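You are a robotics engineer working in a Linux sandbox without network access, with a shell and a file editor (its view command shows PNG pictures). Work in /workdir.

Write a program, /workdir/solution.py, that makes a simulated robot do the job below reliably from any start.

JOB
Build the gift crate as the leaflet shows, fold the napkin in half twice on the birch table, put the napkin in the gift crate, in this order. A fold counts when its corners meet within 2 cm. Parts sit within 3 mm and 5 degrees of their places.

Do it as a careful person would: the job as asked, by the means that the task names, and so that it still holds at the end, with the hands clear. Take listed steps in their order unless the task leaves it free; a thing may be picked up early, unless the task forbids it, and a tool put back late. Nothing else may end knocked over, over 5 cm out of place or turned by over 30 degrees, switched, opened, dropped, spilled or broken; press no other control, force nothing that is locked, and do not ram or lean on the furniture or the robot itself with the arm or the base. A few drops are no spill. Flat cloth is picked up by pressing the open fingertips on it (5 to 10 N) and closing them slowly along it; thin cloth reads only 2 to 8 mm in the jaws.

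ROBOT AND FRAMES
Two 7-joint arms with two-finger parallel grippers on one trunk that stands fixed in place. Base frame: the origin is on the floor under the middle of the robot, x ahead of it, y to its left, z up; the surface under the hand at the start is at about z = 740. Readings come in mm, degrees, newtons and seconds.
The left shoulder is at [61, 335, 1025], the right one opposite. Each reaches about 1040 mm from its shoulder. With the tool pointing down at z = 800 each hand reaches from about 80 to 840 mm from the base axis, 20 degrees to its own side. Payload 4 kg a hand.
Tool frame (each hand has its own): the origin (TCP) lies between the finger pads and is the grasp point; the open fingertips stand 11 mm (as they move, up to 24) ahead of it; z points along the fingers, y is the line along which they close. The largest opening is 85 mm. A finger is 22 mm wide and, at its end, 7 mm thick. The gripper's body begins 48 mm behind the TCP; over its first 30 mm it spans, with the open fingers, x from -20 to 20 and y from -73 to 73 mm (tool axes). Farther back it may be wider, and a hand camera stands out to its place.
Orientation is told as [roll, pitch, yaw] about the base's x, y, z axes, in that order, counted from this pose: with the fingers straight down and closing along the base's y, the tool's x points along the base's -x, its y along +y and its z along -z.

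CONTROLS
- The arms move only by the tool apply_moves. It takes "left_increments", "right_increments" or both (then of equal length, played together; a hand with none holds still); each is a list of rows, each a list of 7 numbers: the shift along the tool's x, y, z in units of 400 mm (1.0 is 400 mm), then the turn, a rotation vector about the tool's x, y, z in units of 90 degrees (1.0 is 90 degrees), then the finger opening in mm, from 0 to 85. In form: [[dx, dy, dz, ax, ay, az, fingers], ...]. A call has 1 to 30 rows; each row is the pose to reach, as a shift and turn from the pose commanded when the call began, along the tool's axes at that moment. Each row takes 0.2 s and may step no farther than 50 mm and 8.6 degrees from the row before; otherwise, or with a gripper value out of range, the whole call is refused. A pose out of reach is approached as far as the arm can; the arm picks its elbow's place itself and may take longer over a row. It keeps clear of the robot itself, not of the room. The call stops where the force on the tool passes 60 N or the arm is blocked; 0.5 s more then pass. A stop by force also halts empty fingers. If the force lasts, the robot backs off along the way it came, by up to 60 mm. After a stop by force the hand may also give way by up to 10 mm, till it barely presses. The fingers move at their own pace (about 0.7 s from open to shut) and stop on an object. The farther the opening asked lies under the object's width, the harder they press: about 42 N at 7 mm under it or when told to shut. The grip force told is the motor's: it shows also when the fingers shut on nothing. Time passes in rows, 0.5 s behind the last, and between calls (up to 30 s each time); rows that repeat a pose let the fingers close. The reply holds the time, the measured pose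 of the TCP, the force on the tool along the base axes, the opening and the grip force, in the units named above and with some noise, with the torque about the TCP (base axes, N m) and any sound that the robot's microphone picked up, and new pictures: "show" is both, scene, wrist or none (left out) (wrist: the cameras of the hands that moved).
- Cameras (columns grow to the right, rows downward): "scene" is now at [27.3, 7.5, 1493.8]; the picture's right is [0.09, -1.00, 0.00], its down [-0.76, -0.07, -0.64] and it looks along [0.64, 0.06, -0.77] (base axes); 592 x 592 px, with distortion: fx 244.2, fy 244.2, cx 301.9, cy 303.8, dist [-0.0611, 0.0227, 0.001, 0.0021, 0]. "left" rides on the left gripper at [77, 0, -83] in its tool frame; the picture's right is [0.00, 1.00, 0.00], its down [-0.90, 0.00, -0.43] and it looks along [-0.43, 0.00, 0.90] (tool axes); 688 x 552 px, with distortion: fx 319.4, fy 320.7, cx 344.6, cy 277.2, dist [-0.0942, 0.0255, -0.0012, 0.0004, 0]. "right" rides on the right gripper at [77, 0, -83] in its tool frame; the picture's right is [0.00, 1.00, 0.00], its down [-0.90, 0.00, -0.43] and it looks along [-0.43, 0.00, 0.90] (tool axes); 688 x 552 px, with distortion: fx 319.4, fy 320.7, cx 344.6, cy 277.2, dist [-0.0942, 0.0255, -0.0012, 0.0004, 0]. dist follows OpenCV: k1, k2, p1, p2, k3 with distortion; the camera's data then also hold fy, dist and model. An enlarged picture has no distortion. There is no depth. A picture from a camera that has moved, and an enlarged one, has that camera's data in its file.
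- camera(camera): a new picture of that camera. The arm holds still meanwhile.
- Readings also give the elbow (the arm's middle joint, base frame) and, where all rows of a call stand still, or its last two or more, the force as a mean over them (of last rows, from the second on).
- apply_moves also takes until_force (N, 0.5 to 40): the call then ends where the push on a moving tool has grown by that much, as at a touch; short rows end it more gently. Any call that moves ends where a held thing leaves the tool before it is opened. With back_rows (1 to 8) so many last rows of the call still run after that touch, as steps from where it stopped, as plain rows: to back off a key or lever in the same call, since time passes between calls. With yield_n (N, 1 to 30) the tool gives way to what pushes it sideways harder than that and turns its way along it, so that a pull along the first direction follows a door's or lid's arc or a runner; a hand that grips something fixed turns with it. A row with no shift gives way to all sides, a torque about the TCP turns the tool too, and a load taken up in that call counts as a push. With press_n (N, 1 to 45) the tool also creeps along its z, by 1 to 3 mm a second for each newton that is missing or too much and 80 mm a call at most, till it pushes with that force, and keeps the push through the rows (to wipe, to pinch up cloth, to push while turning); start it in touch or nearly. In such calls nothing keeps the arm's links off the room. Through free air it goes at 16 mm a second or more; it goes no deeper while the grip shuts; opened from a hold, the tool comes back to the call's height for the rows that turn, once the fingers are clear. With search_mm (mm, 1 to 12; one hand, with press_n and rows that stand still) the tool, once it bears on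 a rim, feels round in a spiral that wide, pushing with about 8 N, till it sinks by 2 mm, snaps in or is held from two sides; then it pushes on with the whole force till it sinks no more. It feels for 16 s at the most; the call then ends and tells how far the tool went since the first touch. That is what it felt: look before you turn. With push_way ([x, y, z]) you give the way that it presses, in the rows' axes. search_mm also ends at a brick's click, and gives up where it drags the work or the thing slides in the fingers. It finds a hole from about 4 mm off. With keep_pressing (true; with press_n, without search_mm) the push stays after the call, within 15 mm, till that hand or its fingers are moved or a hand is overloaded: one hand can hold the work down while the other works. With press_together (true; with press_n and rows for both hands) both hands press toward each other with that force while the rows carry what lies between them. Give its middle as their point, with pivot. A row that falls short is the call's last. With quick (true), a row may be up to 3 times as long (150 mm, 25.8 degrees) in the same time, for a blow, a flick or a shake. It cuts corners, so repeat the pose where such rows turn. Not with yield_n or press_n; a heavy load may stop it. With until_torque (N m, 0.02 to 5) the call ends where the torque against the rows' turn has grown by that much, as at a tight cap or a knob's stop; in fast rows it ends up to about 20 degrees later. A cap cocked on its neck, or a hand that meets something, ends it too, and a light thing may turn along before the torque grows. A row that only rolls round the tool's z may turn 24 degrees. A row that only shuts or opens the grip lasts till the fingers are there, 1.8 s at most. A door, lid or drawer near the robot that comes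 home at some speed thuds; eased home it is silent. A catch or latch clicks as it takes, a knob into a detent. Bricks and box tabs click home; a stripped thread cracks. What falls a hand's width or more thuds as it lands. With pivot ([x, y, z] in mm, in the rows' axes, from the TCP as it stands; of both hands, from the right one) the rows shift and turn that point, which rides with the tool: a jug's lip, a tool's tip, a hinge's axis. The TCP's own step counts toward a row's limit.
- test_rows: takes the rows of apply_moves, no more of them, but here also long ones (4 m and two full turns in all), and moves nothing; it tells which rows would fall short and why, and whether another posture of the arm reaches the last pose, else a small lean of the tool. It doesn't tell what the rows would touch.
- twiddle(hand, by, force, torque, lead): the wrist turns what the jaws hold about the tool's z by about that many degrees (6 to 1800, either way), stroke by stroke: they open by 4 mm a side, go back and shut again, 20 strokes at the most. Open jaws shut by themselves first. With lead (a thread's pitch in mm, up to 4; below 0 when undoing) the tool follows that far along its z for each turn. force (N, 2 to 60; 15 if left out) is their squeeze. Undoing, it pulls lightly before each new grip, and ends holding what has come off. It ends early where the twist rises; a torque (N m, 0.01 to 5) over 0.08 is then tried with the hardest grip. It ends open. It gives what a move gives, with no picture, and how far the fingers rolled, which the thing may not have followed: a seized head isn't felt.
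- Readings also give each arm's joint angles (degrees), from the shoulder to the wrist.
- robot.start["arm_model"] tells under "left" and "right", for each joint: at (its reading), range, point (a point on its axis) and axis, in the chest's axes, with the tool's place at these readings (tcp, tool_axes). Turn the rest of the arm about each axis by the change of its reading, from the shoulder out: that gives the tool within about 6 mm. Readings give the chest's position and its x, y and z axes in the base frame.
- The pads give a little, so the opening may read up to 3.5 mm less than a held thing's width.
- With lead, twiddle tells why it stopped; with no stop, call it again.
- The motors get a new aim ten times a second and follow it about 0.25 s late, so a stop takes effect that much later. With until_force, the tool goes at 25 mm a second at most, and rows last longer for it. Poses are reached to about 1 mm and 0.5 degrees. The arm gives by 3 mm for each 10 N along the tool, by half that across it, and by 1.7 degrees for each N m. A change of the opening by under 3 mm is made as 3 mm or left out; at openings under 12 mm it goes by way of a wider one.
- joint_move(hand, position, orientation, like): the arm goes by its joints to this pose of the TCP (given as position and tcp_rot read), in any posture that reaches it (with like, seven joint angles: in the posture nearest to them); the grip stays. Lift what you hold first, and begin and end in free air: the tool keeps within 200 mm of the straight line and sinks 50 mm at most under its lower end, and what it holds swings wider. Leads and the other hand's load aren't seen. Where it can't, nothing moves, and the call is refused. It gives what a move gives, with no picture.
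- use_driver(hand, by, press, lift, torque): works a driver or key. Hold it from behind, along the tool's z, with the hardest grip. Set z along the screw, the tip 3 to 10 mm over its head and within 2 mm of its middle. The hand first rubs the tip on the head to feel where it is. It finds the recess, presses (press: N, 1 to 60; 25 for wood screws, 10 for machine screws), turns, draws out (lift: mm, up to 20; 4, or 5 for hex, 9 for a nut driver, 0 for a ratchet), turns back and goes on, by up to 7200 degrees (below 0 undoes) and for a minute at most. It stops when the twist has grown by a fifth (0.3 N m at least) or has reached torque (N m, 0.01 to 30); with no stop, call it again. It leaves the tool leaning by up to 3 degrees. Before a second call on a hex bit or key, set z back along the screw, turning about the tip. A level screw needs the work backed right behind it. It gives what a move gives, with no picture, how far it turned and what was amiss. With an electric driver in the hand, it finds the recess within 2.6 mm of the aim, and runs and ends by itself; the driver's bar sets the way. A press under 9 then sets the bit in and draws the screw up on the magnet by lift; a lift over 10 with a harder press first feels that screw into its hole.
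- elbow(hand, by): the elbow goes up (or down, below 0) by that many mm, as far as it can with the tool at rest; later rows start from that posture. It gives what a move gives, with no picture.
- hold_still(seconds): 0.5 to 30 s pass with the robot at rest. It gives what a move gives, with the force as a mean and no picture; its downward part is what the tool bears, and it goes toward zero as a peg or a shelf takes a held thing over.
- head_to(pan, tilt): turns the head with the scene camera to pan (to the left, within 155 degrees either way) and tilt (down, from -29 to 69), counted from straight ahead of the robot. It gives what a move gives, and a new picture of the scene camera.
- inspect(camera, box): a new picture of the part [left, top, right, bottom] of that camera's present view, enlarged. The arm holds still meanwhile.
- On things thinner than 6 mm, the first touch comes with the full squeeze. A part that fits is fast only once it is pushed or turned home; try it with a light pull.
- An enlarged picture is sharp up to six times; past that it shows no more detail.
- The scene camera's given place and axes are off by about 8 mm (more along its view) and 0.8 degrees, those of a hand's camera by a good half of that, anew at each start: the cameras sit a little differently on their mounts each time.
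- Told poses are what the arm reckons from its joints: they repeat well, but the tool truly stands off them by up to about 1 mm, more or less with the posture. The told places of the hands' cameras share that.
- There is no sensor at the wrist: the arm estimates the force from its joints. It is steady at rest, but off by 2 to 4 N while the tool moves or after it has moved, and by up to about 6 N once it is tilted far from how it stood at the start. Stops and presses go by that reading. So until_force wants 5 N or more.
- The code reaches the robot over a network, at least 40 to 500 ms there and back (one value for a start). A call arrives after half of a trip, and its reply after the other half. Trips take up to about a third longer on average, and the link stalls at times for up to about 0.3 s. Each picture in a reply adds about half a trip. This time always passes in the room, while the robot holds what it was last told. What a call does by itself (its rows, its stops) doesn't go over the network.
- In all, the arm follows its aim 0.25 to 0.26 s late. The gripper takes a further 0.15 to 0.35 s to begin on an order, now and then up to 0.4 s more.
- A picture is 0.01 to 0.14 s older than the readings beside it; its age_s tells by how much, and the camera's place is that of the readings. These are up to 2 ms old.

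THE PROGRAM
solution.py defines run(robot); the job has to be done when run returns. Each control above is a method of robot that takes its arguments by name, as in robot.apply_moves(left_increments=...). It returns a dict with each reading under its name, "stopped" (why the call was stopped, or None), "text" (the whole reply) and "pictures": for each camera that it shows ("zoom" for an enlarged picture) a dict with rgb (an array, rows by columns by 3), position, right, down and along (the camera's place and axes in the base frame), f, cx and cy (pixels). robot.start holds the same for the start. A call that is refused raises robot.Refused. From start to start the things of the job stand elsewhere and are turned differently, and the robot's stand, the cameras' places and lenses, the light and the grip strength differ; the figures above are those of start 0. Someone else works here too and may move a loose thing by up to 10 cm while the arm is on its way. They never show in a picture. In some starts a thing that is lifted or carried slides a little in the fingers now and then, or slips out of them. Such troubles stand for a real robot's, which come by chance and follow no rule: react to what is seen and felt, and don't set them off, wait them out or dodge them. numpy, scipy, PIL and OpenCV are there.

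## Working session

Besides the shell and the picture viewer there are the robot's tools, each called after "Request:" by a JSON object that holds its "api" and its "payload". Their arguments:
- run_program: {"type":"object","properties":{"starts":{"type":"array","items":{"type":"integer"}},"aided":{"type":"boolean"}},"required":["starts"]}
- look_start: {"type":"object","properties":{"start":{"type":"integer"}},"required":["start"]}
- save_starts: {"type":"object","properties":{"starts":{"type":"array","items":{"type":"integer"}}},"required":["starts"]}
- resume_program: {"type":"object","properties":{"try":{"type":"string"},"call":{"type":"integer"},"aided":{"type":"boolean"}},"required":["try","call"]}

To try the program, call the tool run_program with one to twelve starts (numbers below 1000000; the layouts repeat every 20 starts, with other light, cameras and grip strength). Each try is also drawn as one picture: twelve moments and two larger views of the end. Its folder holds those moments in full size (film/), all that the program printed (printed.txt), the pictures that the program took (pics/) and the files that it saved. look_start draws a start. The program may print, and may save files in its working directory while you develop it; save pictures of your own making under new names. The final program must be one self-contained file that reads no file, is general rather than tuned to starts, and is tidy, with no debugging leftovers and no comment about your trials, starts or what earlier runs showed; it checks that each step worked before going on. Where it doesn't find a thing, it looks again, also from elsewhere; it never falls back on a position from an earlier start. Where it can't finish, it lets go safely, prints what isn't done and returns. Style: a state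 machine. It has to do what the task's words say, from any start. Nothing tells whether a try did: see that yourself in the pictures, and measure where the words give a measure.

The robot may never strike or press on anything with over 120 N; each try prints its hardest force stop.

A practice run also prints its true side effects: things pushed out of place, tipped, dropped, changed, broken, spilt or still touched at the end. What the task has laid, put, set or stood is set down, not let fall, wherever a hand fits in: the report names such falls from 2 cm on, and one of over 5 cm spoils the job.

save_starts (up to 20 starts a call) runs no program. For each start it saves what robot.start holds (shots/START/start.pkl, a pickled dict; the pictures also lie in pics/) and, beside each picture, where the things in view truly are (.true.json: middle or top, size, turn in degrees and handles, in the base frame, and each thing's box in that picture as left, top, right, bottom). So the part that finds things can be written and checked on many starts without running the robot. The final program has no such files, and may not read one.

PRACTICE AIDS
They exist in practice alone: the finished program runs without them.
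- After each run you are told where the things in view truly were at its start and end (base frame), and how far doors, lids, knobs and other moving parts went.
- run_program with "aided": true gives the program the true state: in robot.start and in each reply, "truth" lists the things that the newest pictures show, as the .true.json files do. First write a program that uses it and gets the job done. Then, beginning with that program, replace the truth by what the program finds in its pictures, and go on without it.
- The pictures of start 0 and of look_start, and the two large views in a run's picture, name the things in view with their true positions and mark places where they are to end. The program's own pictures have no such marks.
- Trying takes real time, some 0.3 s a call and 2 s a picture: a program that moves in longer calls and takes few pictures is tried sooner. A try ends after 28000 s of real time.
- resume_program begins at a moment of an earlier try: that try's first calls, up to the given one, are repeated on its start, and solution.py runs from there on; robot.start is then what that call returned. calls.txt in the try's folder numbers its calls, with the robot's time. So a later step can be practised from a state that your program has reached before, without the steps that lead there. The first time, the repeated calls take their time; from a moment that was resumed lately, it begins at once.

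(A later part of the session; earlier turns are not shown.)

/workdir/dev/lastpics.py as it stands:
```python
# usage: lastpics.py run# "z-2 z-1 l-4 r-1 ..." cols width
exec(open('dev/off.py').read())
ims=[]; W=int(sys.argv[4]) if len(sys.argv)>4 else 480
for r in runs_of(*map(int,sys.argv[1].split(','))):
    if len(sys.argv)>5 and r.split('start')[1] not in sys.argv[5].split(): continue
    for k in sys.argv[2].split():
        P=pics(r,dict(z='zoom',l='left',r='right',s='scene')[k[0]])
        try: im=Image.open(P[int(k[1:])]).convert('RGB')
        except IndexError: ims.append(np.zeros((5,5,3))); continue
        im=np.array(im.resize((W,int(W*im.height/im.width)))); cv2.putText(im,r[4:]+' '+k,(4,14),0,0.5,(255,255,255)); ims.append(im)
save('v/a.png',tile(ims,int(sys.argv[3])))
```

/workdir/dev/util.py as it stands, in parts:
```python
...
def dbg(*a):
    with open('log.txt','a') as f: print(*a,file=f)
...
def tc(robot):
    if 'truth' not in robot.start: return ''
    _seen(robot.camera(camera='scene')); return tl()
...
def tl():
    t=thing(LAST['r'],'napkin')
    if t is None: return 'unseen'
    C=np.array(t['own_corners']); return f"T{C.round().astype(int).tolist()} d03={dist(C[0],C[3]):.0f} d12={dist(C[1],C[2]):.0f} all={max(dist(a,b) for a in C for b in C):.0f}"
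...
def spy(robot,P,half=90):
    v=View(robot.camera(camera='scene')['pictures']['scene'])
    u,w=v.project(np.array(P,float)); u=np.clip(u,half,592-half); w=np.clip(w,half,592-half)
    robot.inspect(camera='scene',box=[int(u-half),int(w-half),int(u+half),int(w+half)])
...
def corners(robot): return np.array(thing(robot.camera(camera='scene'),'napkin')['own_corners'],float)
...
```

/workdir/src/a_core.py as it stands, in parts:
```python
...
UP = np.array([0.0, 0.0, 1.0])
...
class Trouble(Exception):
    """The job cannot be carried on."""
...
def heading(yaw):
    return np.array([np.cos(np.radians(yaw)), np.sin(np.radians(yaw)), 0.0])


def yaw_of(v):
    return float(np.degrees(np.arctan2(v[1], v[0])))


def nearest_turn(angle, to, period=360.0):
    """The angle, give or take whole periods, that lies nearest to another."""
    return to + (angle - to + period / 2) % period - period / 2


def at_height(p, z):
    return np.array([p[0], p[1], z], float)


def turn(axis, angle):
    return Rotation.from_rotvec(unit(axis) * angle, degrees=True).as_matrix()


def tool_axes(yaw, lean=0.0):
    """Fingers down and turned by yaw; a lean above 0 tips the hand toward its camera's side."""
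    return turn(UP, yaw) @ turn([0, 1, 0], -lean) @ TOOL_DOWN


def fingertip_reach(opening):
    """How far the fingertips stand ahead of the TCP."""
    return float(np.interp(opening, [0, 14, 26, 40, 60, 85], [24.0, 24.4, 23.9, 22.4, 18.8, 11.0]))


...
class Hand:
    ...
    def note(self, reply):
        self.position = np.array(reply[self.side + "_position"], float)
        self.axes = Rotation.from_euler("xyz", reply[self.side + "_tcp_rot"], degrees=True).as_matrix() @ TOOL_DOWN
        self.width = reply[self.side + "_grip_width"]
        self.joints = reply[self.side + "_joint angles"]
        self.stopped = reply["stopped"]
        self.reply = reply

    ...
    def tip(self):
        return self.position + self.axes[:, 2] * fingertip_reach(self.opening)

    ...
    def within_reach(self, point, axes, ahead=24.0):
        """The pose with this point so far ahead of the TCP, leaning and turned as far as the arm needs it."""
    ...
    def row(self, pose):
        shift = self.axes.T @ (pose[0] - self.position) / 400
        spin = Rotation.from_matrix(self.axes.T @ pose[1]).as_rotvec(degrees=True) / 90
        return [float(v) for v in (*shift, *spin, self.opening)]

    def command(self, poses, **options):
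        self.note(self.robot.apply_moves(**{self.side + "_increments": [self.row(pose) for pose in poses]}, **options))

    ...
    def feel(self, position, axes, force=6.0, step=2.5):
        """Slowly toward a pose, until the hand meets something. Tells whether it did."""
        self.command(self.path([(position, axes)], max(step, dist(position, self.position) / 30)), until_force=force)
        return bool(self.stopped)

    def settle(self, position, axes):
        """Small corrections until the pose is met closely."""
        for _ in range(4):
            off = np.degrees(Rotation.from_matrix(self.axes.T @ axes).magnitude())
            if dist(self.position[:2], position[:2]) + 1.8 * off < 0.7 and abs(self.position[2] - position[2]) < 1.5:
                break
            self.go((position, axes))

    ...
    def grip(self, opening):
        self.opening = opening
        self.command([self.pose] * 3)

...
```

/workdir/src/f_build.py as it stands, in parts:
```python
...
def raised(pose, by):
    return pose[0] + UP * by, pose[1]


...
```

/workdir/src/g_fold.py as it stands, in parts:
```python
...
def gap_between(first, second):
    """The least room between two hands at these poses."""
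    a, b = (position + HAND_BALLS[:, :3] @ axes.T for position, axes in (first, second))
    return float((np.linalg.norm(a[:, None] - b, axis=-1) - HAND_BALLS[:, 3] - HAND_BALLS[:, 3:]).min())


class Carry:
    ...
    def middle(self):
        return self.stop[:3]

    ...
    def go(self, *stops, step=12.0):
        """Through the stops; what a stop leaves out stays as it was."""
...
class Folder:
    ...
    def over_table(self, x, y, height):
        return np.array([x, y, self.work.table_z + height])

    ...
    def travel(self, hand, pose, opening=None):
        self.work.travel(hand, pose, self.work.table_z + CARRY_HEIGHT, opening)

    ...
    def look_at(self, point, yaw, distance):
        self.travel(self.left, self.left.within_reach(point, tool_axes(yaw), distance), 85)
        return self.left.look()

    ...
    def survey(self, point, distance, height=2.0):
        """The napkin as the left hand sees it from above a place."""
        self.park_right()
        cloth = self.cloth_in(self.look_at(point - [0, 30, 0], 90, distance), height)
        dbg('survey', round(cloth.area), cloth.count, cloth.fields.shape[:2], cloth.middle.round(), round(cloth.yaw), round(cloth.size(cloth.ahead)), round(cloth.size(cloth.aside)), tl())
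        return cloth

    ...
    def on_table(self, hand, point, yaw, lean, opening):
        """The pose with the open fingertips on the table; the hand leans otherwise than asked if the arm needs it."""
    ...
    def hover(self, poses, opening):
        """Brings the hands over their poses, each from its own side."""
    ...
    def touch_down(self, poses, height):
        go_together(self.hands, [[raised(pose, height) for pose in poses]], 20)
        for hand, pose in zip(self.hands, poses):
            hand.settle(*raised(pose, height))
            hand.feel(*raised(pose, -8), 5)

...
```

```bash
cd /workdir; cat src/f_build.py
```

```text
# ---------------------------------------------------------------- building the crate

SLAT_OPENING = 26.0     # the open fingers fit between two slats in a row
GRIP_DEPTH = 7.5        # how far the fingertips reach down a slat's sides
GRIP_OFFSET = 18.0      # from the slat's middle toward the camera, which then sees a hole
CARRY_HEIGHT = 112.0    # of the TCP over the table: a held slat passes over the pegs

# Where the right hand looks for things from, as (x, y, height over the table); the first two mostly show all.
STATIONS = [(450, -380, 320), (430, -100, 320), (380, -560, 320), (620, -430, 330), (330, -200, 320), (420, 120, 320)]


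def planned_hold(colour, offset, lean):
    """A slat in the tool's frame, gripped off its middle and with the hand leaning along it."""
    along, down = turn([0, 1, 0], lean)[:, [0, 2]].T
    middle = fingertip_reach(SLAT_WIDTH) * UP + down * (11 * abs(along[2]) - GRIP_DEPTH) - along * offset
    return Slat(colour, [middle + along * HOLE_SPAN / 2 * end for end in (-1, 1)])


def pose_for(slat, hold):
    """The tool's pose at which a slat held that way lies at the given place."""
    axes = slat.axes() @ hold.axes(-UP).T
    return slat.middle - axes @ hold.middle, axes


def raised(pose, by):
    return pose[0] + UP * by, pose[1]


class Builder:
    """The states that build the crate with the right hand. Each returns the state that follows."""

    def __init__(self, work, then):
        self.work, self.hand, self.then = work, work.right, then
        self.step = 0           # slats in place
        self.loose = []         # slats seen lying about
        self.vacated = []       # level places from which slats were taken
        self.blocked = []       # points beside which the fingers did not get down
        self.slat = self.hold = self.grasp = self.place = None
        self.misses = 0

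    @property
    def colour(self):
        return LEAFLET[self.step][0]

    def built(self):
        return [self.work.crate.place_of(step) for step in range(self.step)]

    def travel(self, pose, opening=None):
        balls = HAND_BALLS
        if self.hold:
            balls = np.vstack([balls, np.column_stack([np.linspace(*self.hold.holes, 7), np.full(7, 16.0)])])
        self.work.travel(self.hand, pose, self.work.table_z + CARRY_HEIGHT, opening, balls)

    def look_from(self, station):
        x, y, height = station
        self.travel((np.array([x, y, self.work.table_z + height], float), tool_axes(-90)), 85)
        return self.hand.look()

    def note_slats(self, view):
        """Adds the slats in a view to those known; of two sightings the more complete one is kept."""
        grid = Grid((150, -750), (900, 350), self.work.table_z + 15, 2.5)
        for slat in find_slats(view, grid, self.built()):
            twins = [k for k in self.loose if k.colour == slat.colour and abs(k.along @ slat.along) > 0.98
                     and k.gap_to(slat.middle) < 10]
            if not twins or dist(*slat.holes) > dist(*twins[0].holes) + 8:
                self.loose = [k for k in self.loose if k not in twins] + [slat]

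    def get_to_know(self):
        """Finds the slats, sets the hand's camera right by their holes, and finds the leaflet."""
        work, views = self.work, []
        self.loose = []
        for station in STATIONS:
            views.append(self.look_from(station))
            self.note_slats(views[-1])
            if len(views) >= 2 and len(self.loose) >= 6:
                stand, fit = find_stand(views, work.table_z)
                if fit > 0.5:
                    break
        else:
            raise Trouble("the slats or the leaflet were not found")
        work.stand, self.hand.cast = stand, colour_cast(views[1], stand)
        middle = np.median([slat.middle for slat in self.loose], 0)
        for yaw, lean, shift in ((-90, 20, (20, 40, 125)), (-130, -22, (30, 0, 175)), (-180, 0, (0, 0, 145)),
                                 (-20, 0, (0, 0, 165)), (-90, 0, (20, 20, 145))):
            self.travel((middle + shift, tool_axes(yaw, lean)))
            views.append(self.hand.look())
        mount, holes = calibrate(views[-5:], self.loose)
        dbg('mount', mount, len(holes), np.median(holes[:, 2]), 'stand', work.stand.corner, fit, self.hand.cast)
        if len(holes) < 8:
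            return self.get_to_know
        self.hand.mount = mount
        work.table_z = float(np.median(holes[:, 2])) - SLAT_HEIGHT - BOARD_HEIGHT
        self.loose = []
        for view in views[:-5]:
            view.set_mount(mount)
            view.cast = self.hand.cast
            self.note_slats(view)
        work.stand, _ = find_stand(views[:-5], work.table_z)
        work.locate_crate(self.hand, 0, views[1:2])
        return self.choose_slat

    def survey(self):
        """Looks for the loose slats anew."""
        self.hold, self.loose, self.blocked = None, [], []
        self.work.locate_crate(self.hand, self.step)
        for station in STATIONS:
            self.note_slats(self.look_from(station))
            if len(self.loose) >= len(LEAFLET) - self.step and any(k.colour == self.colour for k in self.loose):
                break
        if not any(slat.colour == self.colour for slat in self.loose):
            raise Trouble(f"no loose {self.colour} slat was found")
        return self.choose_slat

    def best_grasp(self, slat, room=None):
        """The cheapest way to take a slat, as (cost, slat with its second hole on the camera's side, hold).

        room tells how much free room lies round points at the slat's level.
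        """
        best = (np.inf, None, None)
        for way, offset, lean in itertools.product((slat, slat.reversed()),
                                                   (GRIP_OFFSET, 32, 0, -35, 60, -70, 85, -90, 110, -110),
                                                   (0, 12, -12, 20, -20, 28, -28, -36)):
            hold = planned_hold(slat.colour, offset, lean)
            position, axes = pose_for(way, hold)
            cost = abs(offset - GRIP_OFFSET) / 40 + abs(lean) / 10 + 4 * (not self.fit_to_place(hold))
            cost += abs(self.hand.wrist_yaw(axes) + 110) / 200
            cost += sum(8 * max(0.0, 1 - dist(way.points(offset)[:2], spot[:2]) / 130) for spot in self.blocked)
            tried = any(dist(way.points(offset)[:2], spot[:2]) < 25 for spot in self.blocked)
            if tried or cost >= best[0] or not self.hand.reaches(position, axes):
                continue
            cost += max(0.0, 14 - self.work.stand.gap_to_hand(position, axes)) * 1.5
            if self.work.crate.covers(position + axes @ [77, 0, -83], 35) and lean > 12:
                cost += 6
            if room:
                fingers = way.points(offset + np.array([-11, 0, 11])[:, None], [-20, -13, 13, 20])
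                cost += max(0.0, 3 - room(fingers).min()) * 3
            if cost < best[0]:
                best = (cost, way, hold)
        return best

    @staticmethod
    def fit_to_place(hold):
        """Whether a slat held this way can be measured and threaded onto the pegs."""
        return 5 < -hold.middle[0] < 55 and abs(hold.along[2]) < 0.16 and hold.middle[2] < 26

    def choose_slat(self):
        """Chooses the easiest slat of the colour that the leaflet asks for next."""
        fitting = [slat for slat in self.loose if slat.colour == self.colour]
        if not fitting:
            return self.survey
        middle = np.median([slat.middle for slat in self.loose], 0)
        plans = [(self.best_grasp(slat), slat) for slat in fitting]
        (cost, way, _), chosen = min(plans, key=lambda plan: plan[0][0] + dist(plan[1].middle, middle) / 200)
        if way is None:
            raise Trouble("a slat lies out of reach")
        self.loose.remove(chosen)
        self.slat = way
        return self.inspect_slat

    def look_at_slat(self, aside, height):
        """A picture from above the slat, as low as the arm and the leaflet allow, and the slat in it."""
        axes = tool_axes(yaw_of(self.slat.along) + 180)
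        shifts = [aside, -aside, aside / 2, -aside / 2, 0.0]
        for z, shift in itertools.product(self.slat.middle[2] + height + np.arange(0, 200, 20), shifts):
            position = at_height(self.slat.points(0.0, shift * np.sign(self.slat.axes()[0, 1] + 1e-6)), z)
            if self.hand.reaches(position, axes) and self.work.stand.gap_to_hand(position, axes) > 18:
                break
        self.travel((position, axes), 80)
        view = self.hand.look()
        grid = Grid(self.slat.middle - 190, self.slat.middle + 190, self.slat.middle[2], 1.5)
        near = [slat for slat in find_slats(view, grid, self.built(), [self.colour])
                if self.slat.gap_to(slat.holes).mean() < 20]
        seen = min(near, key=lambda slat: self.slat.gap_to(slat.holes).mean(), default=None)
        if seen and dist(seen.middle, self.slat.middle) > 10:
            self.slat, self.blocked = seen if seen.along @ self.slat.along > 0 else seen.reversed(), []
        return view, seen

    def inspect_slat(self):
        """Measures the chosen slat from two sides and plans the grasp."""
        tries = self.work.visits["inspect_slat"]
        sightings = [self.look_at_slat(55 * (-1) ** tries, 145), self.look_at_slat(0, 100 + 10 * tries)]
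        slat = all(rough for _, rough in sightings) and measure_slat(sightings)
        if not slat:
            dbg('not measured', [r and r.holes for _, r in sightings])
            return self.survey
        view = sightings[1][0]
        grid = Grid(slat.middle - 150, slat.middle + 150, slat.middle[2], 1.0)
        taken = np.maximum(paint(view, grid.points, "purple"), paint(view, grid.points, "orange")) > 0.5
        taken = ndimage.binary_opening(taken & (slat.gap_to(grid.points) > 2.5), iterations=2)
        taken[0, 0] = True
        room = ndimage.distance_transform_edt(~taken)
        cost, self.slat, self.grasp = self.best_grasp(slat, lambda points: grid.read(room, points))
        if self.slat is None:
            raise Trouble("a slat lies out of reach")
        dbg('slat', self.colour, self.slat.holes.ravel(), 'cost', cost, 'hold', self.grasp.middle, self.grasp.along)
        return self.take_slat

    def take_slat(self):
        hand, pose = self.hand, pose_for(self.slat, self.grasp)
        self.travel(raised(pose, 45), SLAT_OPENING)
        hand.go(raised(pose, 16), step=20)
        hand.settle(*raised(pose, 16))
        hand.feel(*pose)
        dbg('down', pose[0], st(hand))
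        if hand.position[2] > pose[0][2] + 3.5:
            self.blocked.append(hand.position + hand.axes[:, 2] * fingertip_reach(SLAT_OPENING))
            hand.go(raised(pose, 45))
            return self.inspect_slat
        hand.grip(0)
        dbg('grip', st(hand))
        if not 7 < hand.width < SLAT_WIDTH + 2.5:
            hand.grip(SLAT_OPENING)
            hand.go(raised(pose, 45))
            return self.survey
        if abs(self.slat.along[2]) < 0.01 and not self.work.crate.covers(self.slat.holes).any():
            self.vacated.append(self.slat)
        self.hold, self.blocked = self.grasp, []
        hand.go(raised(pose, 25), step=12)
        return self.aim_slat if self.fit_to_place(self.hold) else self.regrip_slat

    def check_hold(self, view):
        """Measures how the slat lies in the fingers. Tells whether it is fit to be threaded."""
        if self.hand.width < 7:
            raise Interrupted("the slat has left the fingers")
        self.hold, whole = see_held_slat(view, self.hand.pose, self.hold) or (self.hold, False)
        dbg('held', self.hold.middle, self.hold.along * 100, whole)
        return whole and self.fit_to_place(self.hold)

    def regrip_slat(self):
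        """Sets the slat down where another has lain, to take it again in the usual way."""
        hand = self.hand
        if abs(self.hold.along[2]) < 0.16:
            self.check_hold(hand.look())
        spots = [way for spot in self.vacated for way in (spot, spot.reversed())
                 if all(other.gap_to(np.linspace(*spot.holes, 20)).min() > 14 for other in self.loose)
                 and hand.reaches(*pose_for(way, self.hold))
                 and self.work.stand.gap_to_hand(*pose_for(way, self.hold)) > 14]
        if not spots:
            raise Trouble("there is no place to set a slat down")
        spot = min(spots, key=lambda way: self.best_grasp(way)[0] + dist(pose_for(way, self.hold)[1], hand.axes) / 5)
        pose = pose_for(spot, self.hold)
        self.travel(raised(pose, 45))
        hand.go(raised(pose, 14), step=20)
        hand.feel(*raised(pose, -4))
        dbg('set down', pose[0], st(hand))
        hand.grip(SLAT_OPENING)
        self.hold = None
        hand.go(raised(pose, 45), step=20)
        self.vacated = [other for other in self.vacated if dist(other.middle, spot.middle) > 1]
        self.slat = self.best_grasp(spot)[1]
        return self.inspect_slat

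    def aim_slat(self):
        """Measures the slat and the pegs in one picture, from over the crate's middle."""
        work, hand = self.work, self.hand
        side = work.crate.place_of(self.step)
        way = min((side, side.reversed()), key=lambda way: abs(hand.wrist_yaw(pose_for(way, self.hold)[1]) + 135))
        over_middle = Slat(self.colour, way.holes - way.middle + at_height(work.crate.middle, work.table_z + 98))
        position, axes = pose_for(over_middle, planned_hold(self.colour, 0, 0))
        self.travel((position + axes[:, 0] * GRIP_OFFSET, axes))
        view = hand.look()
        if not self.check_hold(view):
            return self.regrip_slat
        near = [k for k, peg in enumerate(work.crate.pegs()) if (peg - work.crate.middle) @ way.along > 0]
        if not work.measure_crate(hand, view, work.crate, self.step, 4, near):
            work.locate_crate(hand, self.step)
            if dist(work.crate.place_of(self.step).holes, side.holes) > 6:
                return self.aim_slat
        self.place = work.crate.place_of(self.step)
        if self.place.along @ way.along < 0:
            self.place = self.place.reversed()
        return self.thread_slat

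    def thread_slat(self):
        """Lowers the slat until the pegs' tips stand in its holes, and checks that they do."""
        hand, crate = self.hand, self.work.crate
        position, axes = pose_for(self.place, self.hold)
        if self.misses > 1:
            position = position + heading(110 * self.misses) * 1.5
        on_tips = crate.middle[2] + PEG_HEIGHT + SLAT_HEIGHT - self.place.middle[2]
        above = raised((position, axes), on_tips + 6)
        hand.go((at_height(position, max(hand.position[2], above[0][2])), axes), above, step=25)
        hand.settle(*above)
        dbg('hover', hand.position - above[0], np.degrees(Rotation.from_matrix(axes @ hand.axes.T).as_rotvec()))
        before = self.hold
        hand.feel(*raised((position, axes), on_tips - 11))
        dbg('thread', hand.position - position, on_tips, st(hand))
        view = hand.look()
        fit_to_go_on = self.check_hold(view)
        height = hand.position[2] - position[2]
        peg = at_height(self.place.holes[1], crate.middle[2])
        in_hole = peg_in_hole(view, peg, self.place.middle[2] + height)
        dbg('in hole', in_hole)
        if fit_to_go_on and height < on_tips - 6 and abs(self.hold.along[2] - before.along[2]) < 0.045 and in_hole > 0.1:
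            return self.seat_slat
        self.misses += 1
        hand.go(raised((position, axes), on_tips + 25), step=10)
        return self.aim_slat

    def seat_slat(self):
        """Lowers the slat along the pegs until it rests, and lets go."""
        hand = self.hand
        seat = at_height(hand.position, pose_for(self.place, self.hold)[0][2])
        for _ in range(3):
            hand.feel(seat - UP * 2, hand.axes, 7, 3.5)
            dbg('seat', hand.position - seat, st(hand))
            if hand.position[2] < seat[2] + 2.5:
                break
        hand.grip(SLAT_OPENING)
        self.hold = None
        hand.go(raised(hand.pose, 20), step=10)
        return self.check_slat

    def check_slat(self):
        """Looks at the crate from above: every slat so far has to sit in its place."""
        work = self.work
        view = work.locate_crate(self.hand, self.step + 1)
        if not slat_sits(view, work.crate.place_of(self.step)):
            dbg('does not sit')
            return self.survey
        self.step, self.misses = self.step + 1, 0
        work.note_progress(f"{self.step} of {len(LEAFLET)} slats are in place")
        return self.choose_slat if self.step < len(LEAFLET) else self.then

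    def recover(self):
        """After a stopped move: carries on with the slat if it is still held, else looks round."""
        self.hand.rise(self.hand.position[2] + 30)
        if self.hold and self.hand.width > 7:
            return self.aim_slat if self.fit_to_place(self.hold) else self.regrip_slat
        return self.survey if self.work.crate else self.get_to_know
```

```bash
cd /workdir; bash dev/s2 96 "VAR|plough|QUARTER|down|IN|int" 110 | head -90; cat dev/e51.py; sed -n 1,60p src/c_crate.py
```

```text
096_start160
VAR 0 {'inset': 30} {'inset': 32} 0,0
pl [4.1,4.1] T[378,461,749|376,169|383,169|379,455] all=292
QUARTER T[377,463|377,462,759|386,455,757|379,456] all=19
pl [4.3,9.9] T[378,471,746|382,469,759|390,460,757|380,464] all=20
down T[394,44,760|391,28,769|394,16,768|395,38,753] all=29
IN T[395,44,760|391,29,769|394,17,768|395,39,753] all=28 [453 -53 751] -12
096_start161
VAR 1 {'inset': 52} {'inset': 32} 0,0
pl [3.1,3.9] T[324,497,746|325,231|332,231|325,493] all=266
QUARTER T[313,504,746|323,458,746|329,454,746|315,500] all=52
pl [10.1,4.8] T[315,527,746|324,478,747|329,457,748|317,522] all=71
down T[302,42,757|306,43,761|327,-32,759|304,38,752] all=78
IN T[302,42,757|307,43,761|327,-32,759|304,38,752] all=78 [400 -20 751] 17
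096_start162
VAR 2 {'inset': 62} {'inset': 32} 0,0
pl [3.6,4.1] T[326,486|326,225|330,226|328,481] all=261
QUARTER T[311,487|323,437,747|331,433,746|315,482] all=58
pl [10.9,11.2] T[298,487|319,440,748|327,435,747|303,483] all=60
down T[356,78,753|357,66,758|354,54,758|358,74,752] all=25
IN T[356,79,753|357,66,758|354,54,759|358,74,752] all=26 [412 -24 751] -12
096_start163
VAR 3 {'inset': 72} {'inset': 50,'roll': 4} 0,0
int hands too close -20
int t=195.5 left p=[ 398.7 200.4 1001.2] rot=[-0.2,0.1,89.9] F=[-0.5,-1.3,-1.6] w=85.2 q=[22,10,2,104,0,66,70]
int t=193.7 right p=[ 400.3 -194.1 1020.7] rot=[0,-0.2,-89.6] F=[-0.1,-1.6,-0.8] w=60.5 q=[-2,12,-29,100,6,70,
int []
int []
096_start166
VAR 6 {'inset': 72,'tau': 35} {'inset': 50,'roll': 4} 0,0
pl [7.9,3.6] T[322,394|327,147|336,147|325,392] all=247
QUARTER T[318,398|326,335,749|329,329,749|322,394] all=70
pl [8.2,10.6] T[318,408|325,345,750|328,337,750|322,405] all=72
down T[366,-65,753|367,-70,755|345,-97,758|369,-68,752] all=39
IN T[364,-64,753|364,-67,754|342,-95,759|367,-67,752] all=38 [ 388 -170 751] -20
096_start167
VAR 7 {'inset': 30} {'inset': 50,'roll': 4} 0,0
pl [3,3] T[329,395|325,102|332,102|325,387] all=293
QUARTER T[328,396|328,395,756|335,387,756|326,388] all=19
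pl [10.3,9.5] T[342,423|338,414,756|338,398,755|339,415] all=29
down T[378,-79,753|357,-97,767|354,-112,766|374,-83,752] all=43
IN T[376,-78,753|355,-95,767|352,-111,766|372,-83,752] all=43 [ 413 -169 751] -10
096_start169
VAR 9 {'inset': 30} {'inset': 70,'roll': 3} 0,-7
pl [1.7,2.6] T[380,390|383,100|382,99|378,387] all=291
QUARTER T[378,389|376,399,755|477,264,753|377,388] all=169
pl [10.6,4.3] T[395,422|388,420,757|484,311,779|400,425] all=147
down T[403,-118,752|400,-112,767|498,-193,801|427,-102,752] all=132
IN T[403,-118,752|399,-111,766|477,-232,778|427,-102,752] all=144 [ 464 -178 751] -6
096_start170
VAR 10 {'inset': 52} {'inset': 70,'roll': 3} 0,-7
pl [2.9,8] T[325,395|336,124|340,122|323,388] all=273
int an arm fell short
int t=278.2 left p=[329.4 343.5 786.7] rot=[-2.5,6.8,173.1] F=[-20.1,-10,6.4] w=2.9 q=[0,26,2,145,14,2,-6] sto
int t=278.2 right p=[450.6 327 770.4] rot=[-12.5,-4.9,176.2] F=[18.4,9.2,-3.5] w=8 q=[53,76,-9,24,-2,72,-59] s
int []
int []
096_start171
VAR 11 {'inset': 62} {'inset': 70,'roll': 3} 0,-7
pl [2.8,2.8] T[362,386|376,136|377,136|377,394] all=258
QUARTER T[355,388|369,354,749|372,342,746|370,398] all=56
pl [6,8.8] T[350,392|368,359,749|370,344,746|365,405] all=61
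down T[376,-137,754|399,-122,755|382,-145,756|401,-124,752] all=29
IN T[376,-136,754|398,-122,755|382,-144,756|400,-124,752] all=27 [ 453 -188 751] -4
096_start172
VAR 12 {'inset': 72} {'inset': 40,'press': 12} 0,-7
pl [4.2,8.4] T[373,395|378,155|361,159,749|380,408] all=253
QUARTER T[375,403|402,424|380,399,756|383,415] all=35
pl [3,4.2] T[366,410|397,434,745|369,405,750|373,422] all=41
down T[379,-156,753|412,-129,756|389,-160,761|381,-149,754] all=43
IN T[379,-154,753|412,-128,756|389,-158,761|381,-147,754] all=42 [ 473 -202 751] 3
096_start174
VAR 14 {'inset': 72,'tau': 35} {'inset': 40,'press': 12} 0,-7
pl [9.8,4.7] T[426,389|436,139|442,131|426,385] all=258
QUARTER T[425,393|419,328,747|432,312,754|425,387] all=82
pl [10.9,3.1] T[427,403|418,333,748|430,317,753|427,397] all=87
down T[417,-120,754|397,-140,752|413,-166,757|422,-118,753] all=49
IN T[417,-120,754|397,-138,752|412,-165,757|422,-118,753] all=48 [ 502 -185 751] 10
096_start176
VAR 16 {'inset': 30} {'inset': 40,'press': 12} 0,-7
pl [2.3,3.1] T[336,386|338,101|352,75|328,384] all=311
QUARTER T[330,388|330,381,755|416,264,754|324,383] all=151
pl [10.5,6.3] T[334,400|333,390,756|403,285,765|328,395] all=136
down T[314,-130,752|313,-139,766|336,-130,764|310,-133,752] all=29
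IN T[314,-130,752|313,-139,766|336,-130,765|310,-133,752] all=29 [ 396 -196 751] 4
@scratch
def run(w,f,robot):
    k=[0,1,2,3,6,7,9,10,11,12,14,16].index(w.layout)
    V=[dict(inset=30),dict(inset=52),dict(inset=62),dict(inset=72),dict(inset=72,tau=35),dict(inset=30)][k%6]
    T=[dict(inset=32),dict(inset=50,roll=4),dict(inset=70,roll=3),dict(inset=40,press=12)][k//3]
    skew=[(0,0),(0,-7)][k//6]
    dbg('VAR',w.layout,V,T,skew)
    to_half(w,f,skew); fold2c(f,robot,**V); transfer6(f,robot,**T)


# ---------------------------------------------------------------- seeing the crate

BASE_SIDE, BASE_HEIGHT = 236.0, 11.0
PEG_RADIUS, PEG_HEIGHT, PEG_TIP_RADIUS, PEG_TAPER = 2.8, 49.0, 1.4, 4.0

# The leaflet's steps 2 to 6, slat by slat: colour, layer, and the side's direction from the crate's middle.
LEAFLET = [(colour, layer, side)
           for layer, colour in enumerate(("purple", "orange", "purple", "orange", "purple"))
           for side in ((0, 180) if colour == "purple" else (90, 270))]


class Crate:
    """The crate's base: the middle of its upper face, and its turn (0 when square to the robot)."""

    def __init__(self, middle, yaw):
        self.middle, self.yaw = np.array(middle, float), float(yaw)

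    def pegs(self):
        return np.array([self.middle + heading(self.yaw + 45 + 90 * k) * HOLE_SPAN / np.sqrt(2) for k in range(4)])

    def place_of(self, step):
        colour, layer, side = LEAFLET[step]
        middle = self.middle + heading(self.yaw + side) * HOLE_SPAN / 2 + UP * SLAT_HEIGHT * (layer + 1)
        return Slat(colour, [middle + heading(self.yaw + side + 90) * HOLE_SPAN / 2 * end for end in (-1, 1)])

    def covers(self, points, margin=0.0):
        offset = np.asarray(points)[..., :2] - self.middle[:2]
        return np.maximum(*(abs(offset @ heading(self.yaw + a)[:2]) for a in (0, 90))) < BASE_SIDE / 2 + margin


def slid_mean(image, offsets):
    """For each cell, the mean of the image at these offsets (in cells) from it."""
    offsets = np.round(offsets).astype(int)
    pad = int(abs(offsets).max())
    wide = np.pad(image, pad)
    rows, columns = image.shape
    return sum(wide[pad + r:pad + r + rows, pad + c:pad + c + columns] for r, c in offsets) / len(offsets)


def find_crate(view, grid, built, about_yaw):
    """Rough pose of the crate, by its base's outline or the slats already on it, and the fit (up to 1)."""
    colours = view.colours(grid.points)
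    red, blue = view.tints(grid.points)
    seen = view.shows(grid.points)
    light = colours.sum(-1) > 0.45 * np.percentile(colours.sum(-1)[seen], 80)
    wood = (seen & light & (red > -0.1) & (red < 0.27) & (blue < -0.07)).astype(np.float32)
    wood = cv2.blur(wood, (int(130 / grid.step),) * 2, borderType=cv2.BORDER_CONSTANT)
    slopes = np.array(np.gradient(colours, axis=(0, 1))) / (colours.mean(-1, keepdims=True) + 12)
    steps = range(max(0, built - 4), built)
    paints = [paint(view, grid.points + UP * SLAT_HEIGHT * (LEAFLET[s][1] + 1), LEAFLET[s][0]) for s in steps]
    shares = np.linspace(0.04, 0.96, 12)[:, None]
    best = (-1.0, None)
    for yaw in about_yaw + np.arange(-45, 45, 1.5):
        terms = []
        for step, painted in zip(steps, paints):
            holes = Crate(np.zeros(3), yaw).place_of(step).holes[:, :2]
            terms.append(slid_mean(painted, (holes[0] + (holes[1] - holes[0]) * shares) / grid.step))
        for side in range(0, 360, 90) if built < 3 else ():
```

```bash
cd /workdir; bash dev/mark 96; bash dev/mark 97 | sed -n 2,5p
cat > dev/lib52.py <<'E'
def press_read(f,hand,pose,force,opening):
    hand.go(raised(pose,6),opening=opening); hand.feel(*raised(pose,-8),5)
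    hand.command([hand.pose]*14,press_n=force); z=hand.tip[2]
    r=f.work.robot.hold_still(seconds=0.5)
    out=(round(z,2),r[hand.side+'_ft_force'],r[hand.side+'_moment'])
    hand.go(raised(pose,10)); return out
def plough3(f,hands,points,outward,yaws,leans,inset=30,margin=10,h=4.5,press=7,lag=1,last=12):
    """the inner finger's face inset from the edge points; the outer one stays on the table"""
    opening=inset+margin; hinge=np.cross(UP,outward); base=[]
    for hand,p,yaw,lean in zip(hands,points,yaws,leans):
        base.append(f.on_table(hand,p,nearest_turn(yaw_of(outward)+90,yaw,180),lean,opening)[1])
    def pose(A,axes,w):
        R=turn(hinge,np.degrees(np.arcsin(h/(w+7)))); ax=R@axes
        return A+R@outward*w/2-ax[:,2]*fingertip_reach(w),ax
    poses=[pose(at_height(p-outward*inset,f.work.table_z+h),ax,opening) for p,ax in zip(points,base)]
    if len(hands)==2:
        if gap_between(*poses)<-12: raise Trouble('hands too close %.0f'%gap_between(*poses))
        f.hover(poses,opening); f.touch_down(poses,18)
    else:
        f.travel(hands[0],raised(poses[0],40),opening); hands[0].go(raised(poses[0],18),step=15); hands[0].settle(*raised(poses[0],18)); hands[0].feel(*raised(poses[0],-8),5)
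    widths=[*np.linspace(opening,last,int(np.clip((opening-last)/3.2,6,18))+1)[1:],last,last,last]+[0.0]*5
    rows={}
    for hand,ax,start in zip(hands,base,poses):
        A=at_height(start[0],0); rows[hand.side+'_increments']=own=[]
        shift=hand.position-pose(A,ax,opening)[0]
        for k,w in enumerate(widths):
            hand.opening=w; p,a=pose(A,ax,max(([opening]*lag+widths)[k],last))
            own.append(hand.row((p+shift,a)))
    reply=f.work.robot.apply_moves(**rows,press_n=press)
    for hand in hands: hand.note(reply)
    dbg('plough',[x.width for x in hands],[x.tip.round(1) for x in hands],tc(f.work.robot),reply['stopped'])
    return base
E
cat > dev/e53.py <<'E'
@resumed
def run(w,f,robot):
    L=f.left; C=corners(robot); F=C.mean(0); dbg(tl())
    T=at_height(F+[40,70,0],740)
    def P(p,roll,op): 
        ax=turn([0,1,0],-roll)@tool_axes(90); return (p-ax[:,2]*fingertip_reach(op),ax)
    f.travel(L,raised(P(T,0,40),40),40)
    for roll in (-4,-2,-1,0,1,2,4):
        dbg('table',roll,press_read(f,L,P(T,roll,40),8,40))
    dbg('table15',press_read(f,L,P(T,0,40),15,40))
    S=at_height(F+[70,-70,0],745); f.travel(L,raised(P(S,0,40),40),40)
    dbg('stack',press_read(f,L,P(S,0,40),8,40),tc(robot))
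    dbg('stack15',press_read(f,L,P(S,0,40),15,40),tc(robot))
    E=at_height([C[:,0].min()+10,F[1]-70,0],743); L.go(raised(P(E,0,40),20))
    for roll in (2,4,5,6,7,8,10):
        dbg('edge',roll,press_read(f,L,P(E,roll,40),8,40))
    dbg(tc(robot))
E
bash dev/rs e53 096_start167 ""
```

```text
runs/096_start160: built=6 flat=73 half=99 quarter=128 
runs/096_start161: built=6 flat=67 half=94 quarter=120 
runs/096_start162: built=4 flat=71 half=96 quarter=125 
runs/096_start163: built=5 flat=72 half=101 
runs/096_start166: built=5 flat=62 half=91 quarter=117 
runs/096_start167: built=6 flat=71 half=97 quarter=127 
runs/096_start169: built=5 flat=72 half=101 quarter=128 
runs/096_start170: built=5 flat=64 half=93 
runs/096_start171: built=5 flat=70 half=98 quarter=126 
runs/096_start172: built=6 flat=68 half=97 quarter=117 
runs/096_start174: built=4 flat=68 half=97 quarter=123 
runs/096_start176: built=5 flat=74 half=103 quarter=127 
runs/097_start160: built=6 flat=74 half=99 quarter=129 
runs/097_start161: built=6 flat=64 half=93 quarter=124 
runs/097_start162: built=4 flat=65 half=94 quarter=122 
runs/097_start166: built=5 flat=69 half=95 quarter=122 
```

Request:
{"api": "resume_program", "payload": {"try": "096_start167", "call": 127, "aided": true}}

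```text
start 167: the program crashed; ended at 281 s after 2 calls; force stops 0; side effects: none; picture: runs/098_start167/film.png
truly, at the start (base frame, mm): gift crate middle [413.0, -169.0, 770.0], turned -100.0 degrees; purple slat middle [248.0, -468.0, 752.0], turned -90.0 degrees; purple slat middle [284.0, -470.0, 752.0], turned -90.0 degrees; orange slat middle [461.0, -468.0, 752.0], turned -90.0 degrees; orange slat middle [497.0, -470.0, 752.0], turned -90.0 degrees; purple slat middle [324.0, -441.0, 752.0], turned 91.0 degrees; purple slat middle [355.0, -468.0, 752.0], turned -90.0 degrees; orange slat middle [698.0, -494.0, 744.0], turned 104.0 degrees; orange slat middle [541.0, -529.0, 752.0], turned 93.0 degrees; purple slat middle [390.0, -470.0, 752.0], turned -90.0 degrees; purple slat middle [426.0, -472.0, 752.0], turned -90.0 degrees; napkin middle [675.0, 279.0, 759.0], its own corners [[599.0, 372.0, 745.0], [594.0, 191.0, 756.0], [748.0, 182.0, 745.0], [759.0, 363.0, 745.0]], 30% lying open; birch table top [498.0, -50.0, 740.0], turned -90.0 degrees; gift crate top [413.0, -169.0, 751.0], turned -100.0 degrees; crate leaflet middle [667.0, -96.0, 873.0], turned -91.0 degrees; slat board middle [408.0, -470.0, 744.0], turned -90.0 degrees
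truly, at the end (base frame, mm): gift crate middle [413.0, -169.0, 770.0], turned -100.0 degrees; purple slat middle [248.0, -468.0, 752.0], turned -90.0 degrees; purple slat middle [284.0, -470.0, 752.0], turned -90.0 degrees; orange slat middle [461.0, -468.0, 752.0], turned -90.0 degrees; orange slat middle [497.0, -470.0, 752.0], turned -90.0 degrees; purple slat middle [324.0, -441.0, 752.0], turned 91.0 degrees; purple slat middle [355.0, -468.0, 752.0], turned -90.0 degrees; orange slat middle [698.0, -494.0, 744.0], turned 104.0 degrees; orange slat middle [541.0, -529.0, 752.0], turned 93.0 degrees; purple slat middle [390.0, -470.0, 752.0], turned -90.0 degrees; purple slat middle [426.0, -472.0, 752.0], turned -90.0 degrees; napkin middle [402.0, 321.0, 744.0], its own corners [[328.0, 396.0, 741.0], [328.0, 395.0, 756.0], [335.0, 387.0, 756.0], [326.0, 388.0, 741.0]], 26% lying open; birch table top [498.0, -50.0, 740.0], turned -90.0 degrees; gift crate top [413.0, -169.0, 751.0], turned -100.0 degrees; napkin tray middle [676.0, 278.0, 748.0], turned -91.0 degrees; crate leaflet middle [667.0, -96.0, 873.0], turned -91.0 degrees
Traceback (most recent call last):
  File "solution.py", line 1882, in run
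    try: body(w,f,robot)
         ~~~~^^^^^^^^^^^
  File "solution.py", line 2187, in run
    L=f.left; C=corners(robot); F=C.mean(0); dbg(tl())
                                                 ~~^^
  File "solution.py", line 1786, in tl
    t=thing(LAST['r'],'napkin')
            ~~~~^^^^^
KeyError: 'r'
```

```bash
cd /workdir; cat runs/098*/log.txt | cut -c1-200
```

```text
mount [-4.34  0.31  1.48 -0.19 -0.07  0.12] [ 0.05 -0.1 ]
mount L [-4.34  0.31  1.48 -0.19 -0.07  0.12]
cast [ 0.07 -0.1 ]
edges 204.0 538.0 253.0
tray [676.48 277.55 756.  ] -1.5
```

```bash
cd /workdir; sed -i 's/dbg(tl())$/dbg(tc(robot))/' dev/e53.py; bash dev/rs e53 096_start167 ""
```

```text
(no output)
```

Request:
{"api": "resume_program", "payload": {"try": "096_start167", "call": 127, "aided": true}}

```text
start 167: the program ran to its end; ended at 456 s after 94 calls; force stops 0; side effects: none; picture: runs/099_start167/film.png
truly, at the start (base frame, mm): gift crate middle [413.0, -169.0, 770.0], turned -100.0 degrees; purple slat middle [248.0, -468.0, 752.0], turned -90.0 degrees; purple slat middle [284.0, -470.0, 752.0], turned -90.0 degrees; orange slat middle [461.0, -468.0, 752.0], turned -90.0 degrees; orange slat middle [497.0, -470.0, 752.0], turned -90.0 degrees; purple slat middle [324.0, -441.0, 752.0], turned 91.0 degrees; purple slat middle [355.0, -468.0, 752.0], turned -90.0 degrees; orange slat middle [698.0, -494.0, 744.0], turned 104.0 degrees; orange slat middle [541.0, -529.0, 752.0], turned 93.0 degrees; purple slat middle [390.0, -470.0, 752.0], turned -90.0 degrees; purple slat middle [426.0, -472.0, 752.0], turned -90.0 degrees; napkin middle [675.0, 279.0, 759.0], its own corners [[599.0, 372.0, 745.0], [594.0, 191.0, 756.0], [748.0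, 182.0, 745.0], [759.0, 363.0, 745.0]], 30% lying open; birch table top [498.0, -50.0, 740.0], turned -90.0 degrees; gift crate top [413.0, -169.0, 751.0], turned -100.0 degrees; crate leaflet middle [667.0, -96.0, 873.0], turned -91.0 degrees; slat board middle [408.0, -470.0, 744.0], turned -90.0 degrees
truly, at the end (base frame, mm): gift crate middle [413.0, -169.0, 770.0], turned -100.0 degrees; purple slat middle [248.0, -468.0, 752.0], turned -90.0 degrees; purple slat middle [284.0, -470.0, 752.0], turned -90.0 degrees; orange slat middle [461.0, -468.0, 752.0], turned -90.0 degrees; orange slat middle [497.0, -470.0, 752.0], turned -90.0 degrees; purple slat middle [324.0, -441.0, 752.0], turned 91.0 degrees; purple slat middle [355.0, -468.0, 752.0], turned -90.0 degrees; orange slat middle [698.0, -494.0, 744.0], turned 104.0 degrees; orange slat middle [541.0, -529.0, 752.0], turned 93.0 degrees; purple slat middle [390.0, -470.0, 752.0], turned -90.0 degrees; purple slat middle [426.0, -472.0, 752.0], turned -90.0 degrees; napkin middle [401.0, 321.0, 744.0], its own corners [[328.0, 396.0, 741.0], [328.0, 395.0, 756.0], [335.0, 387.0, 756.0], [325.0, 388.0, 741.0]], 26% lying open; birch table top [498.0, -50.0, 740.0], turned -90.0 degrees; gift crate top [413.0, -169.0, 751.0], turned -100.0 degrees; crate leaflet middle [667.0, -96.0, 873.0], turned -91.0 degrees; napkin tray middle [676.0, 278.0, 748.0], turned -91.0 degrees
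```

```bash
cd /workdir; cat runs/099*/log.txt | cut -c1-200 | tail -n +6
```

```text
T[[328, 396, 741], [328, 395, 756], [335, 387, 756], [326, 388, 741]] d03=8 d12=11 all=19
table -4 (np.float64(740.94), [0.2, -1.3, 7.8], [-0.04, -0.18, 0.12])
table -2 (np.float64(740.11), [1.7, -1.1, 7.9], [0.0, 0.01, -0.03])
table -1 (np.float64(739.8), [0.1, 0.8, 8.6], [-0.13, 0.01, 0.13])
table 0 (np.float64(739.8), [-0.9, 0.1, 6.9], [-0.03, 0.24, 0.15])
table 1 (np.float64(740.2), [-0.3, 0.3, 7.1], [-0.13, 0.47, 0.15])
table 2 (np.float64(740.51), [-0.3, 2.0, 8.7], [-0.1, 0.41, 0.09])
table 4 (np.float64(741.04), [-1.9, -1.3, 8.4], [0.04, 0.26, 0.04])
table15 (np.float64(739.8), [-0.7, -1.7, 14.7], [0.1, 0.26, 0.17])
stack (np.float64(742.2), [1.0, 0.3, 8.6], [-0.03, 0.32, 0.14]) T[[328, 396, 741], [328, 395, 756], [335, 387, 756], [325, 388, 741]] d03=9 d12=11 all=19
stack15 (np.float64(741.9), [-1.8, 0.5, 16.0], [0.02, 0.24, -0.02]) T[[328, 396, 741], [328, 395, 756], [335, 387, 756], [325, 388, 741]] d03=9 d12=11 all=19
edge 2 (np.float64(740.92), [0.5, 0.3, 7.2], [0.06, 0.13, 0.04])
edge 4 (np.float64(741.65), [-0.1, -0.5, 9.8], [0.11, 0.47, -0.03])
edge 5 (np.float64(741.68), [-1.6, 0.9, 8.1], [-0.08, 0.23, 0.14])
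edge 6 (np.float64(742.11), [-0.7, 1.4, 9.2], [-0.03, 0.56, 0.05])
edge 7 (np.float64(742.65), [-0.8, 0.5, 7.8], [0.09, 0.4, 0.17])
edge 8 (np.float64(743.19), [-0.6, 1.0, 8.1], [0.17, 0.37, -0.02])
edge 10 (np.float64(743.88), [-0.9, 0.9, 8.0], [-0.04, 0.35, 0.05])
T[[328, 396, 741], [328, 395, 756], [335, 387, 756], [325, 388, 741]] d03=9 d12=11 all=19
```

```bash
cd /workdir; cat >> dev/lib52.py <<'E'
def transfer8(f,robot,h=3.5,inset=30,fin=14,press=7,margin=10,lean=35,look=True):
    L=f.left; C=corners(robot); cloth=f.survey(at_height(C.mean(0)+[75,-70,0],740),200,5); ahead,aside=cloth.ahead,cloth.aside
    F=np.array([np.median(C[:,0]),np.median(C[:,1])-fin,743])
    ax,=plough3(f,[L],[F],-ahead,[90],[0],inset=inset,h=h,press=press,margin=margin)
    t=L.tip.copy(); crate=f.work.crate; yaw=nearest_turn(crate.yaw,0,90)
    def at(p,a): return L.within_reach(p,a)
    def tilt(s,a=ax,x=ahead): return turn(x,lean*s)@a
    d=(ahead-aside)/2**.5
    L.go(at(t+d*10+UP*30,ax),step=12); dbg('up30',L.width,tc(robot))
    L.go(at(t+d*90+UP*150,tilt(.6)),at(t+d*140+UP*245,tilt(1)),step=14); dbg('hang',L.width,tc(robot))
    if look: spy(robot,L.tip-UP*90,70)
    f.travel(f.right,(f.over_table(400,crate.middle[1]-330,320),tool_axes(-90)),60)
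    A,S=heading(yaw),heading(yaw+90); a2=tool_axes(yaw+90)
    def stop(k,hh,s): return at(crate.middle+A*(k-48)+S*(62-k)+UP*hh,tilt(s,a2,A))
    L.go(stop(85,245,1),step=20); L.go(stop(105,195,1),step=14)
    if look: spy(robot,L.tip-UP*90,70)
    L.go(stop(85,160,.85),stop(45,100,.55),stop(12,40,.2),stop(0,8,0),step=12); dbg('down',L.width,tc(robot))
    L.grip(36); L.go(raised(L.pose,80),step=15); dbg('IN',tc(robot),crate.middle,yaw)
    f.look_at(crate.middle,0,130)
E
cat > dev/e54.py <<'E'
@resumed
def run(w,f,robot):
    transfer8(f,robot,**V)
E
bash dev/rs e54 096_start167 "V=dict()"
```

```text
(no output)
```

Request:
{"api": "resume_program", "payload": {"try": "096_start167", "call": 127, "aided": true}}

```text
start 167: the program ran to its end; ended at 332 s after 35 calls; force stops 0; side effects: none; picture: runs/100_start167/film.png
truly, at the start (base frame, mm): gift crate middle [413.0, -169.0, 770.0], turned -100.0 degrees; purple slat middle [248.0, -468.0, 752.0], turned -90.0 degrees; purple slat middle [284.0, -470.0, 752.0], turned -90.0 degrees; orange slat middle [461.0, -468.0, 752.0], turned -90.0 degrees; orange slat middle [497.0, -470.0, 752.0], turned -90.0 degrees; purple slat middle [324.0, -441.0, 752.0], turned 91.0 degrees; purple slat middle [355.0, -468.0, 752.0], turned -90.0 degrees; orange slat middle [698.0, -494.0, 744.0], turned 104.0 degrees; orange slat middle [541.0, -529.0, 752.0], turned 93.0 degrees; purple slat middle [390.0, -470.0, 752.0], turned -90.0 degrees; purple slat middle [426.0, -472.0, 752.0], turned -90.0 degrees; napkin middle [675.0, 279.0, 759.0], its own corners [[599.0, 372.0, 745.0], [594.0, 191.0, 756.0], [748.0, 182.0, 745.0], [759.0, 363.0, 745.0]], 30% lying open; birch table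 top [498.0, -50.0, 740.0], turned -90.0 degrees; gift crate top [413.0, -169.0, 751.0], turned -100.0 degrees; crate leaflet middle [667.0, -96.0, 873.0], turned -91.0 degrees; slat board middle [408.0, -470.0, 744.0], turned -90.0 degrees
truly, at the end (base frame, mm): gift crate middle [413.0, -169.0, 770.0], turned -100.0 degrees; purple slat middle [248.0, -468.0, 752.0], turned -90.0 degrees; purple slat middle [284.0, -470.0, 752.0], turned -90.0 degrees; orange slat middle [461.0, -468.0, 752.0], turned -90.0 degrees; orange slat middle [497.0, -470.0, 752.0], turned -90.0 degrees; purple slat middle [324.0, -441.0, 752.0], turned 91.0 degrees; purple slat middle [355.0, -468.0, 752.0], turned -90.0 degrees; orange slat middle [698.0, -494.0, 744.0], turned 104.0 degrees; orange slat middle [541.0, -529.0, 752.0], turned 93.0 degrees; purple slat middle [390.0, -470.0, 752.0], turned -90.0 degrees; purple slat middle [426.0, -472.0, 752.0], turned -90.0 degrees; napkin middle [411.0, 319.0, 744.0], its own corners [[343.0, 400.0, 741.0], [341.0, 399.0, 756.0], [347.0, 390.0, 756.0], [341.0, 390.0, 741.0]], 27% lying open; birch table top [498.0, -50.0, 740.0], turned -90.0 degrees; gift crate top [413.0, -169.0, 751.0], turned -100.0 degrees; crate leaflet middle [667.0, -96.0, 873.0], turned -91.0 degrees; slat board middle [408.0, -470.0, 744.0], turned -90.0 degrees
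```

```bash
cd /workdir; cat runs/100*/log.txt | cut -c1-200 | tail -n +6; rm -f v/a.png; python3 dev/lastpics.py 100 "z-2 z-1 l-1" 3 480
```

```text
survey 23087 16 (4, 4) [404. 325. 745.] -1 150 159 T[[328, 396, 741], [328, 395, 756], [335, 387, 756], [326, 388, 741]] d03=8 d12=11 all=19
plough [10.6] [array([352.4, 377. , 744. ])] T[[343, 398, 741], [341, 398, 754], [348, 390, 755], [341, 389, 740]] d03=9 d12=11 all=17 None
up30 0.0 T[[343, 400, 741], [341, 399, 756], [347, 390, 756], [341, 390, 741]] d03=10 d12=11 all=18
hang 0.0 T[[343, 400, 741], [341, 399, 756], [347, 390, 756], [341, 390, 741]] d03=10 d12=11 all=18
down 0.0 T[[343, 400, 741], [341, 399, 756], [347, 390, 756], [341, 390, 741]] d03=10 d12=11 all=18
IN T[[343, 400, 741], [341, 399, 756], [347, 390, 756], [341, 390, 741]] d03=10 d12=11 all=18 [ 413. -169.  751.] -10.0
```

View /workdir/v/a.png

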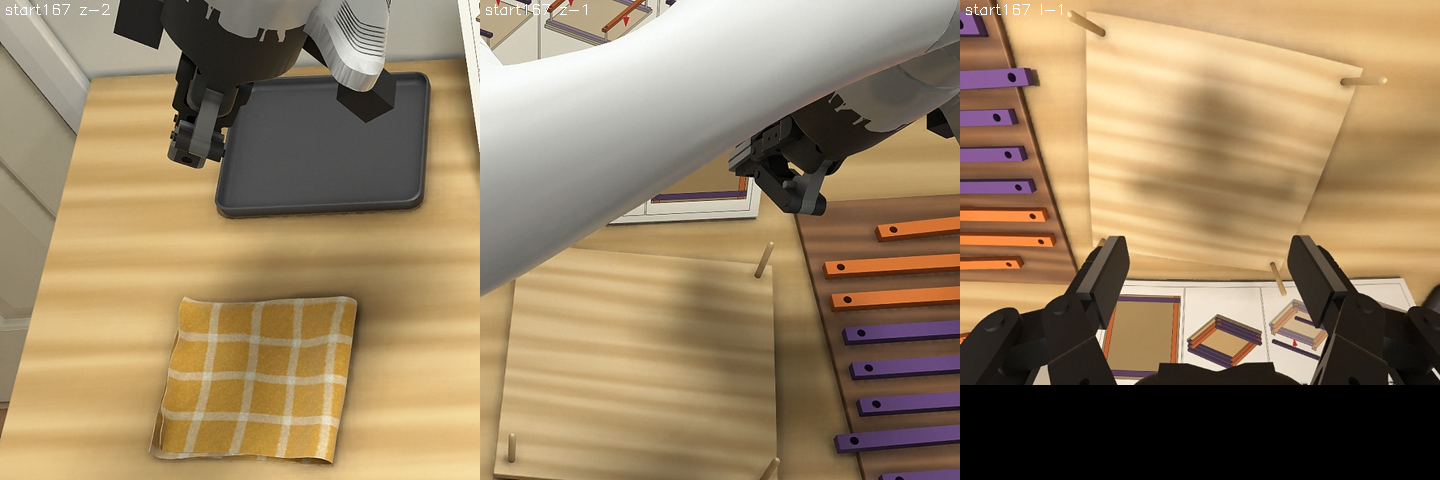

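```bash
cd /workdir; bash dev/rs e54 096_start167 "V=dict(inset=43,h=3)"; cat > dev/lg <<'E'
cd /workdir; d=$(ls -d runs/* | tail -1); echo $d; tail -n +6 $d/log.txt | sed 's/ d03=[0-9]* d12=[0-9]*//; s/, /,/g; s/array//g; s/np.float64//g' | grep -v "^carried\|^hands gap\|^survey" | cut -c1-${1:-170}
E
```

```text
(no output)
```

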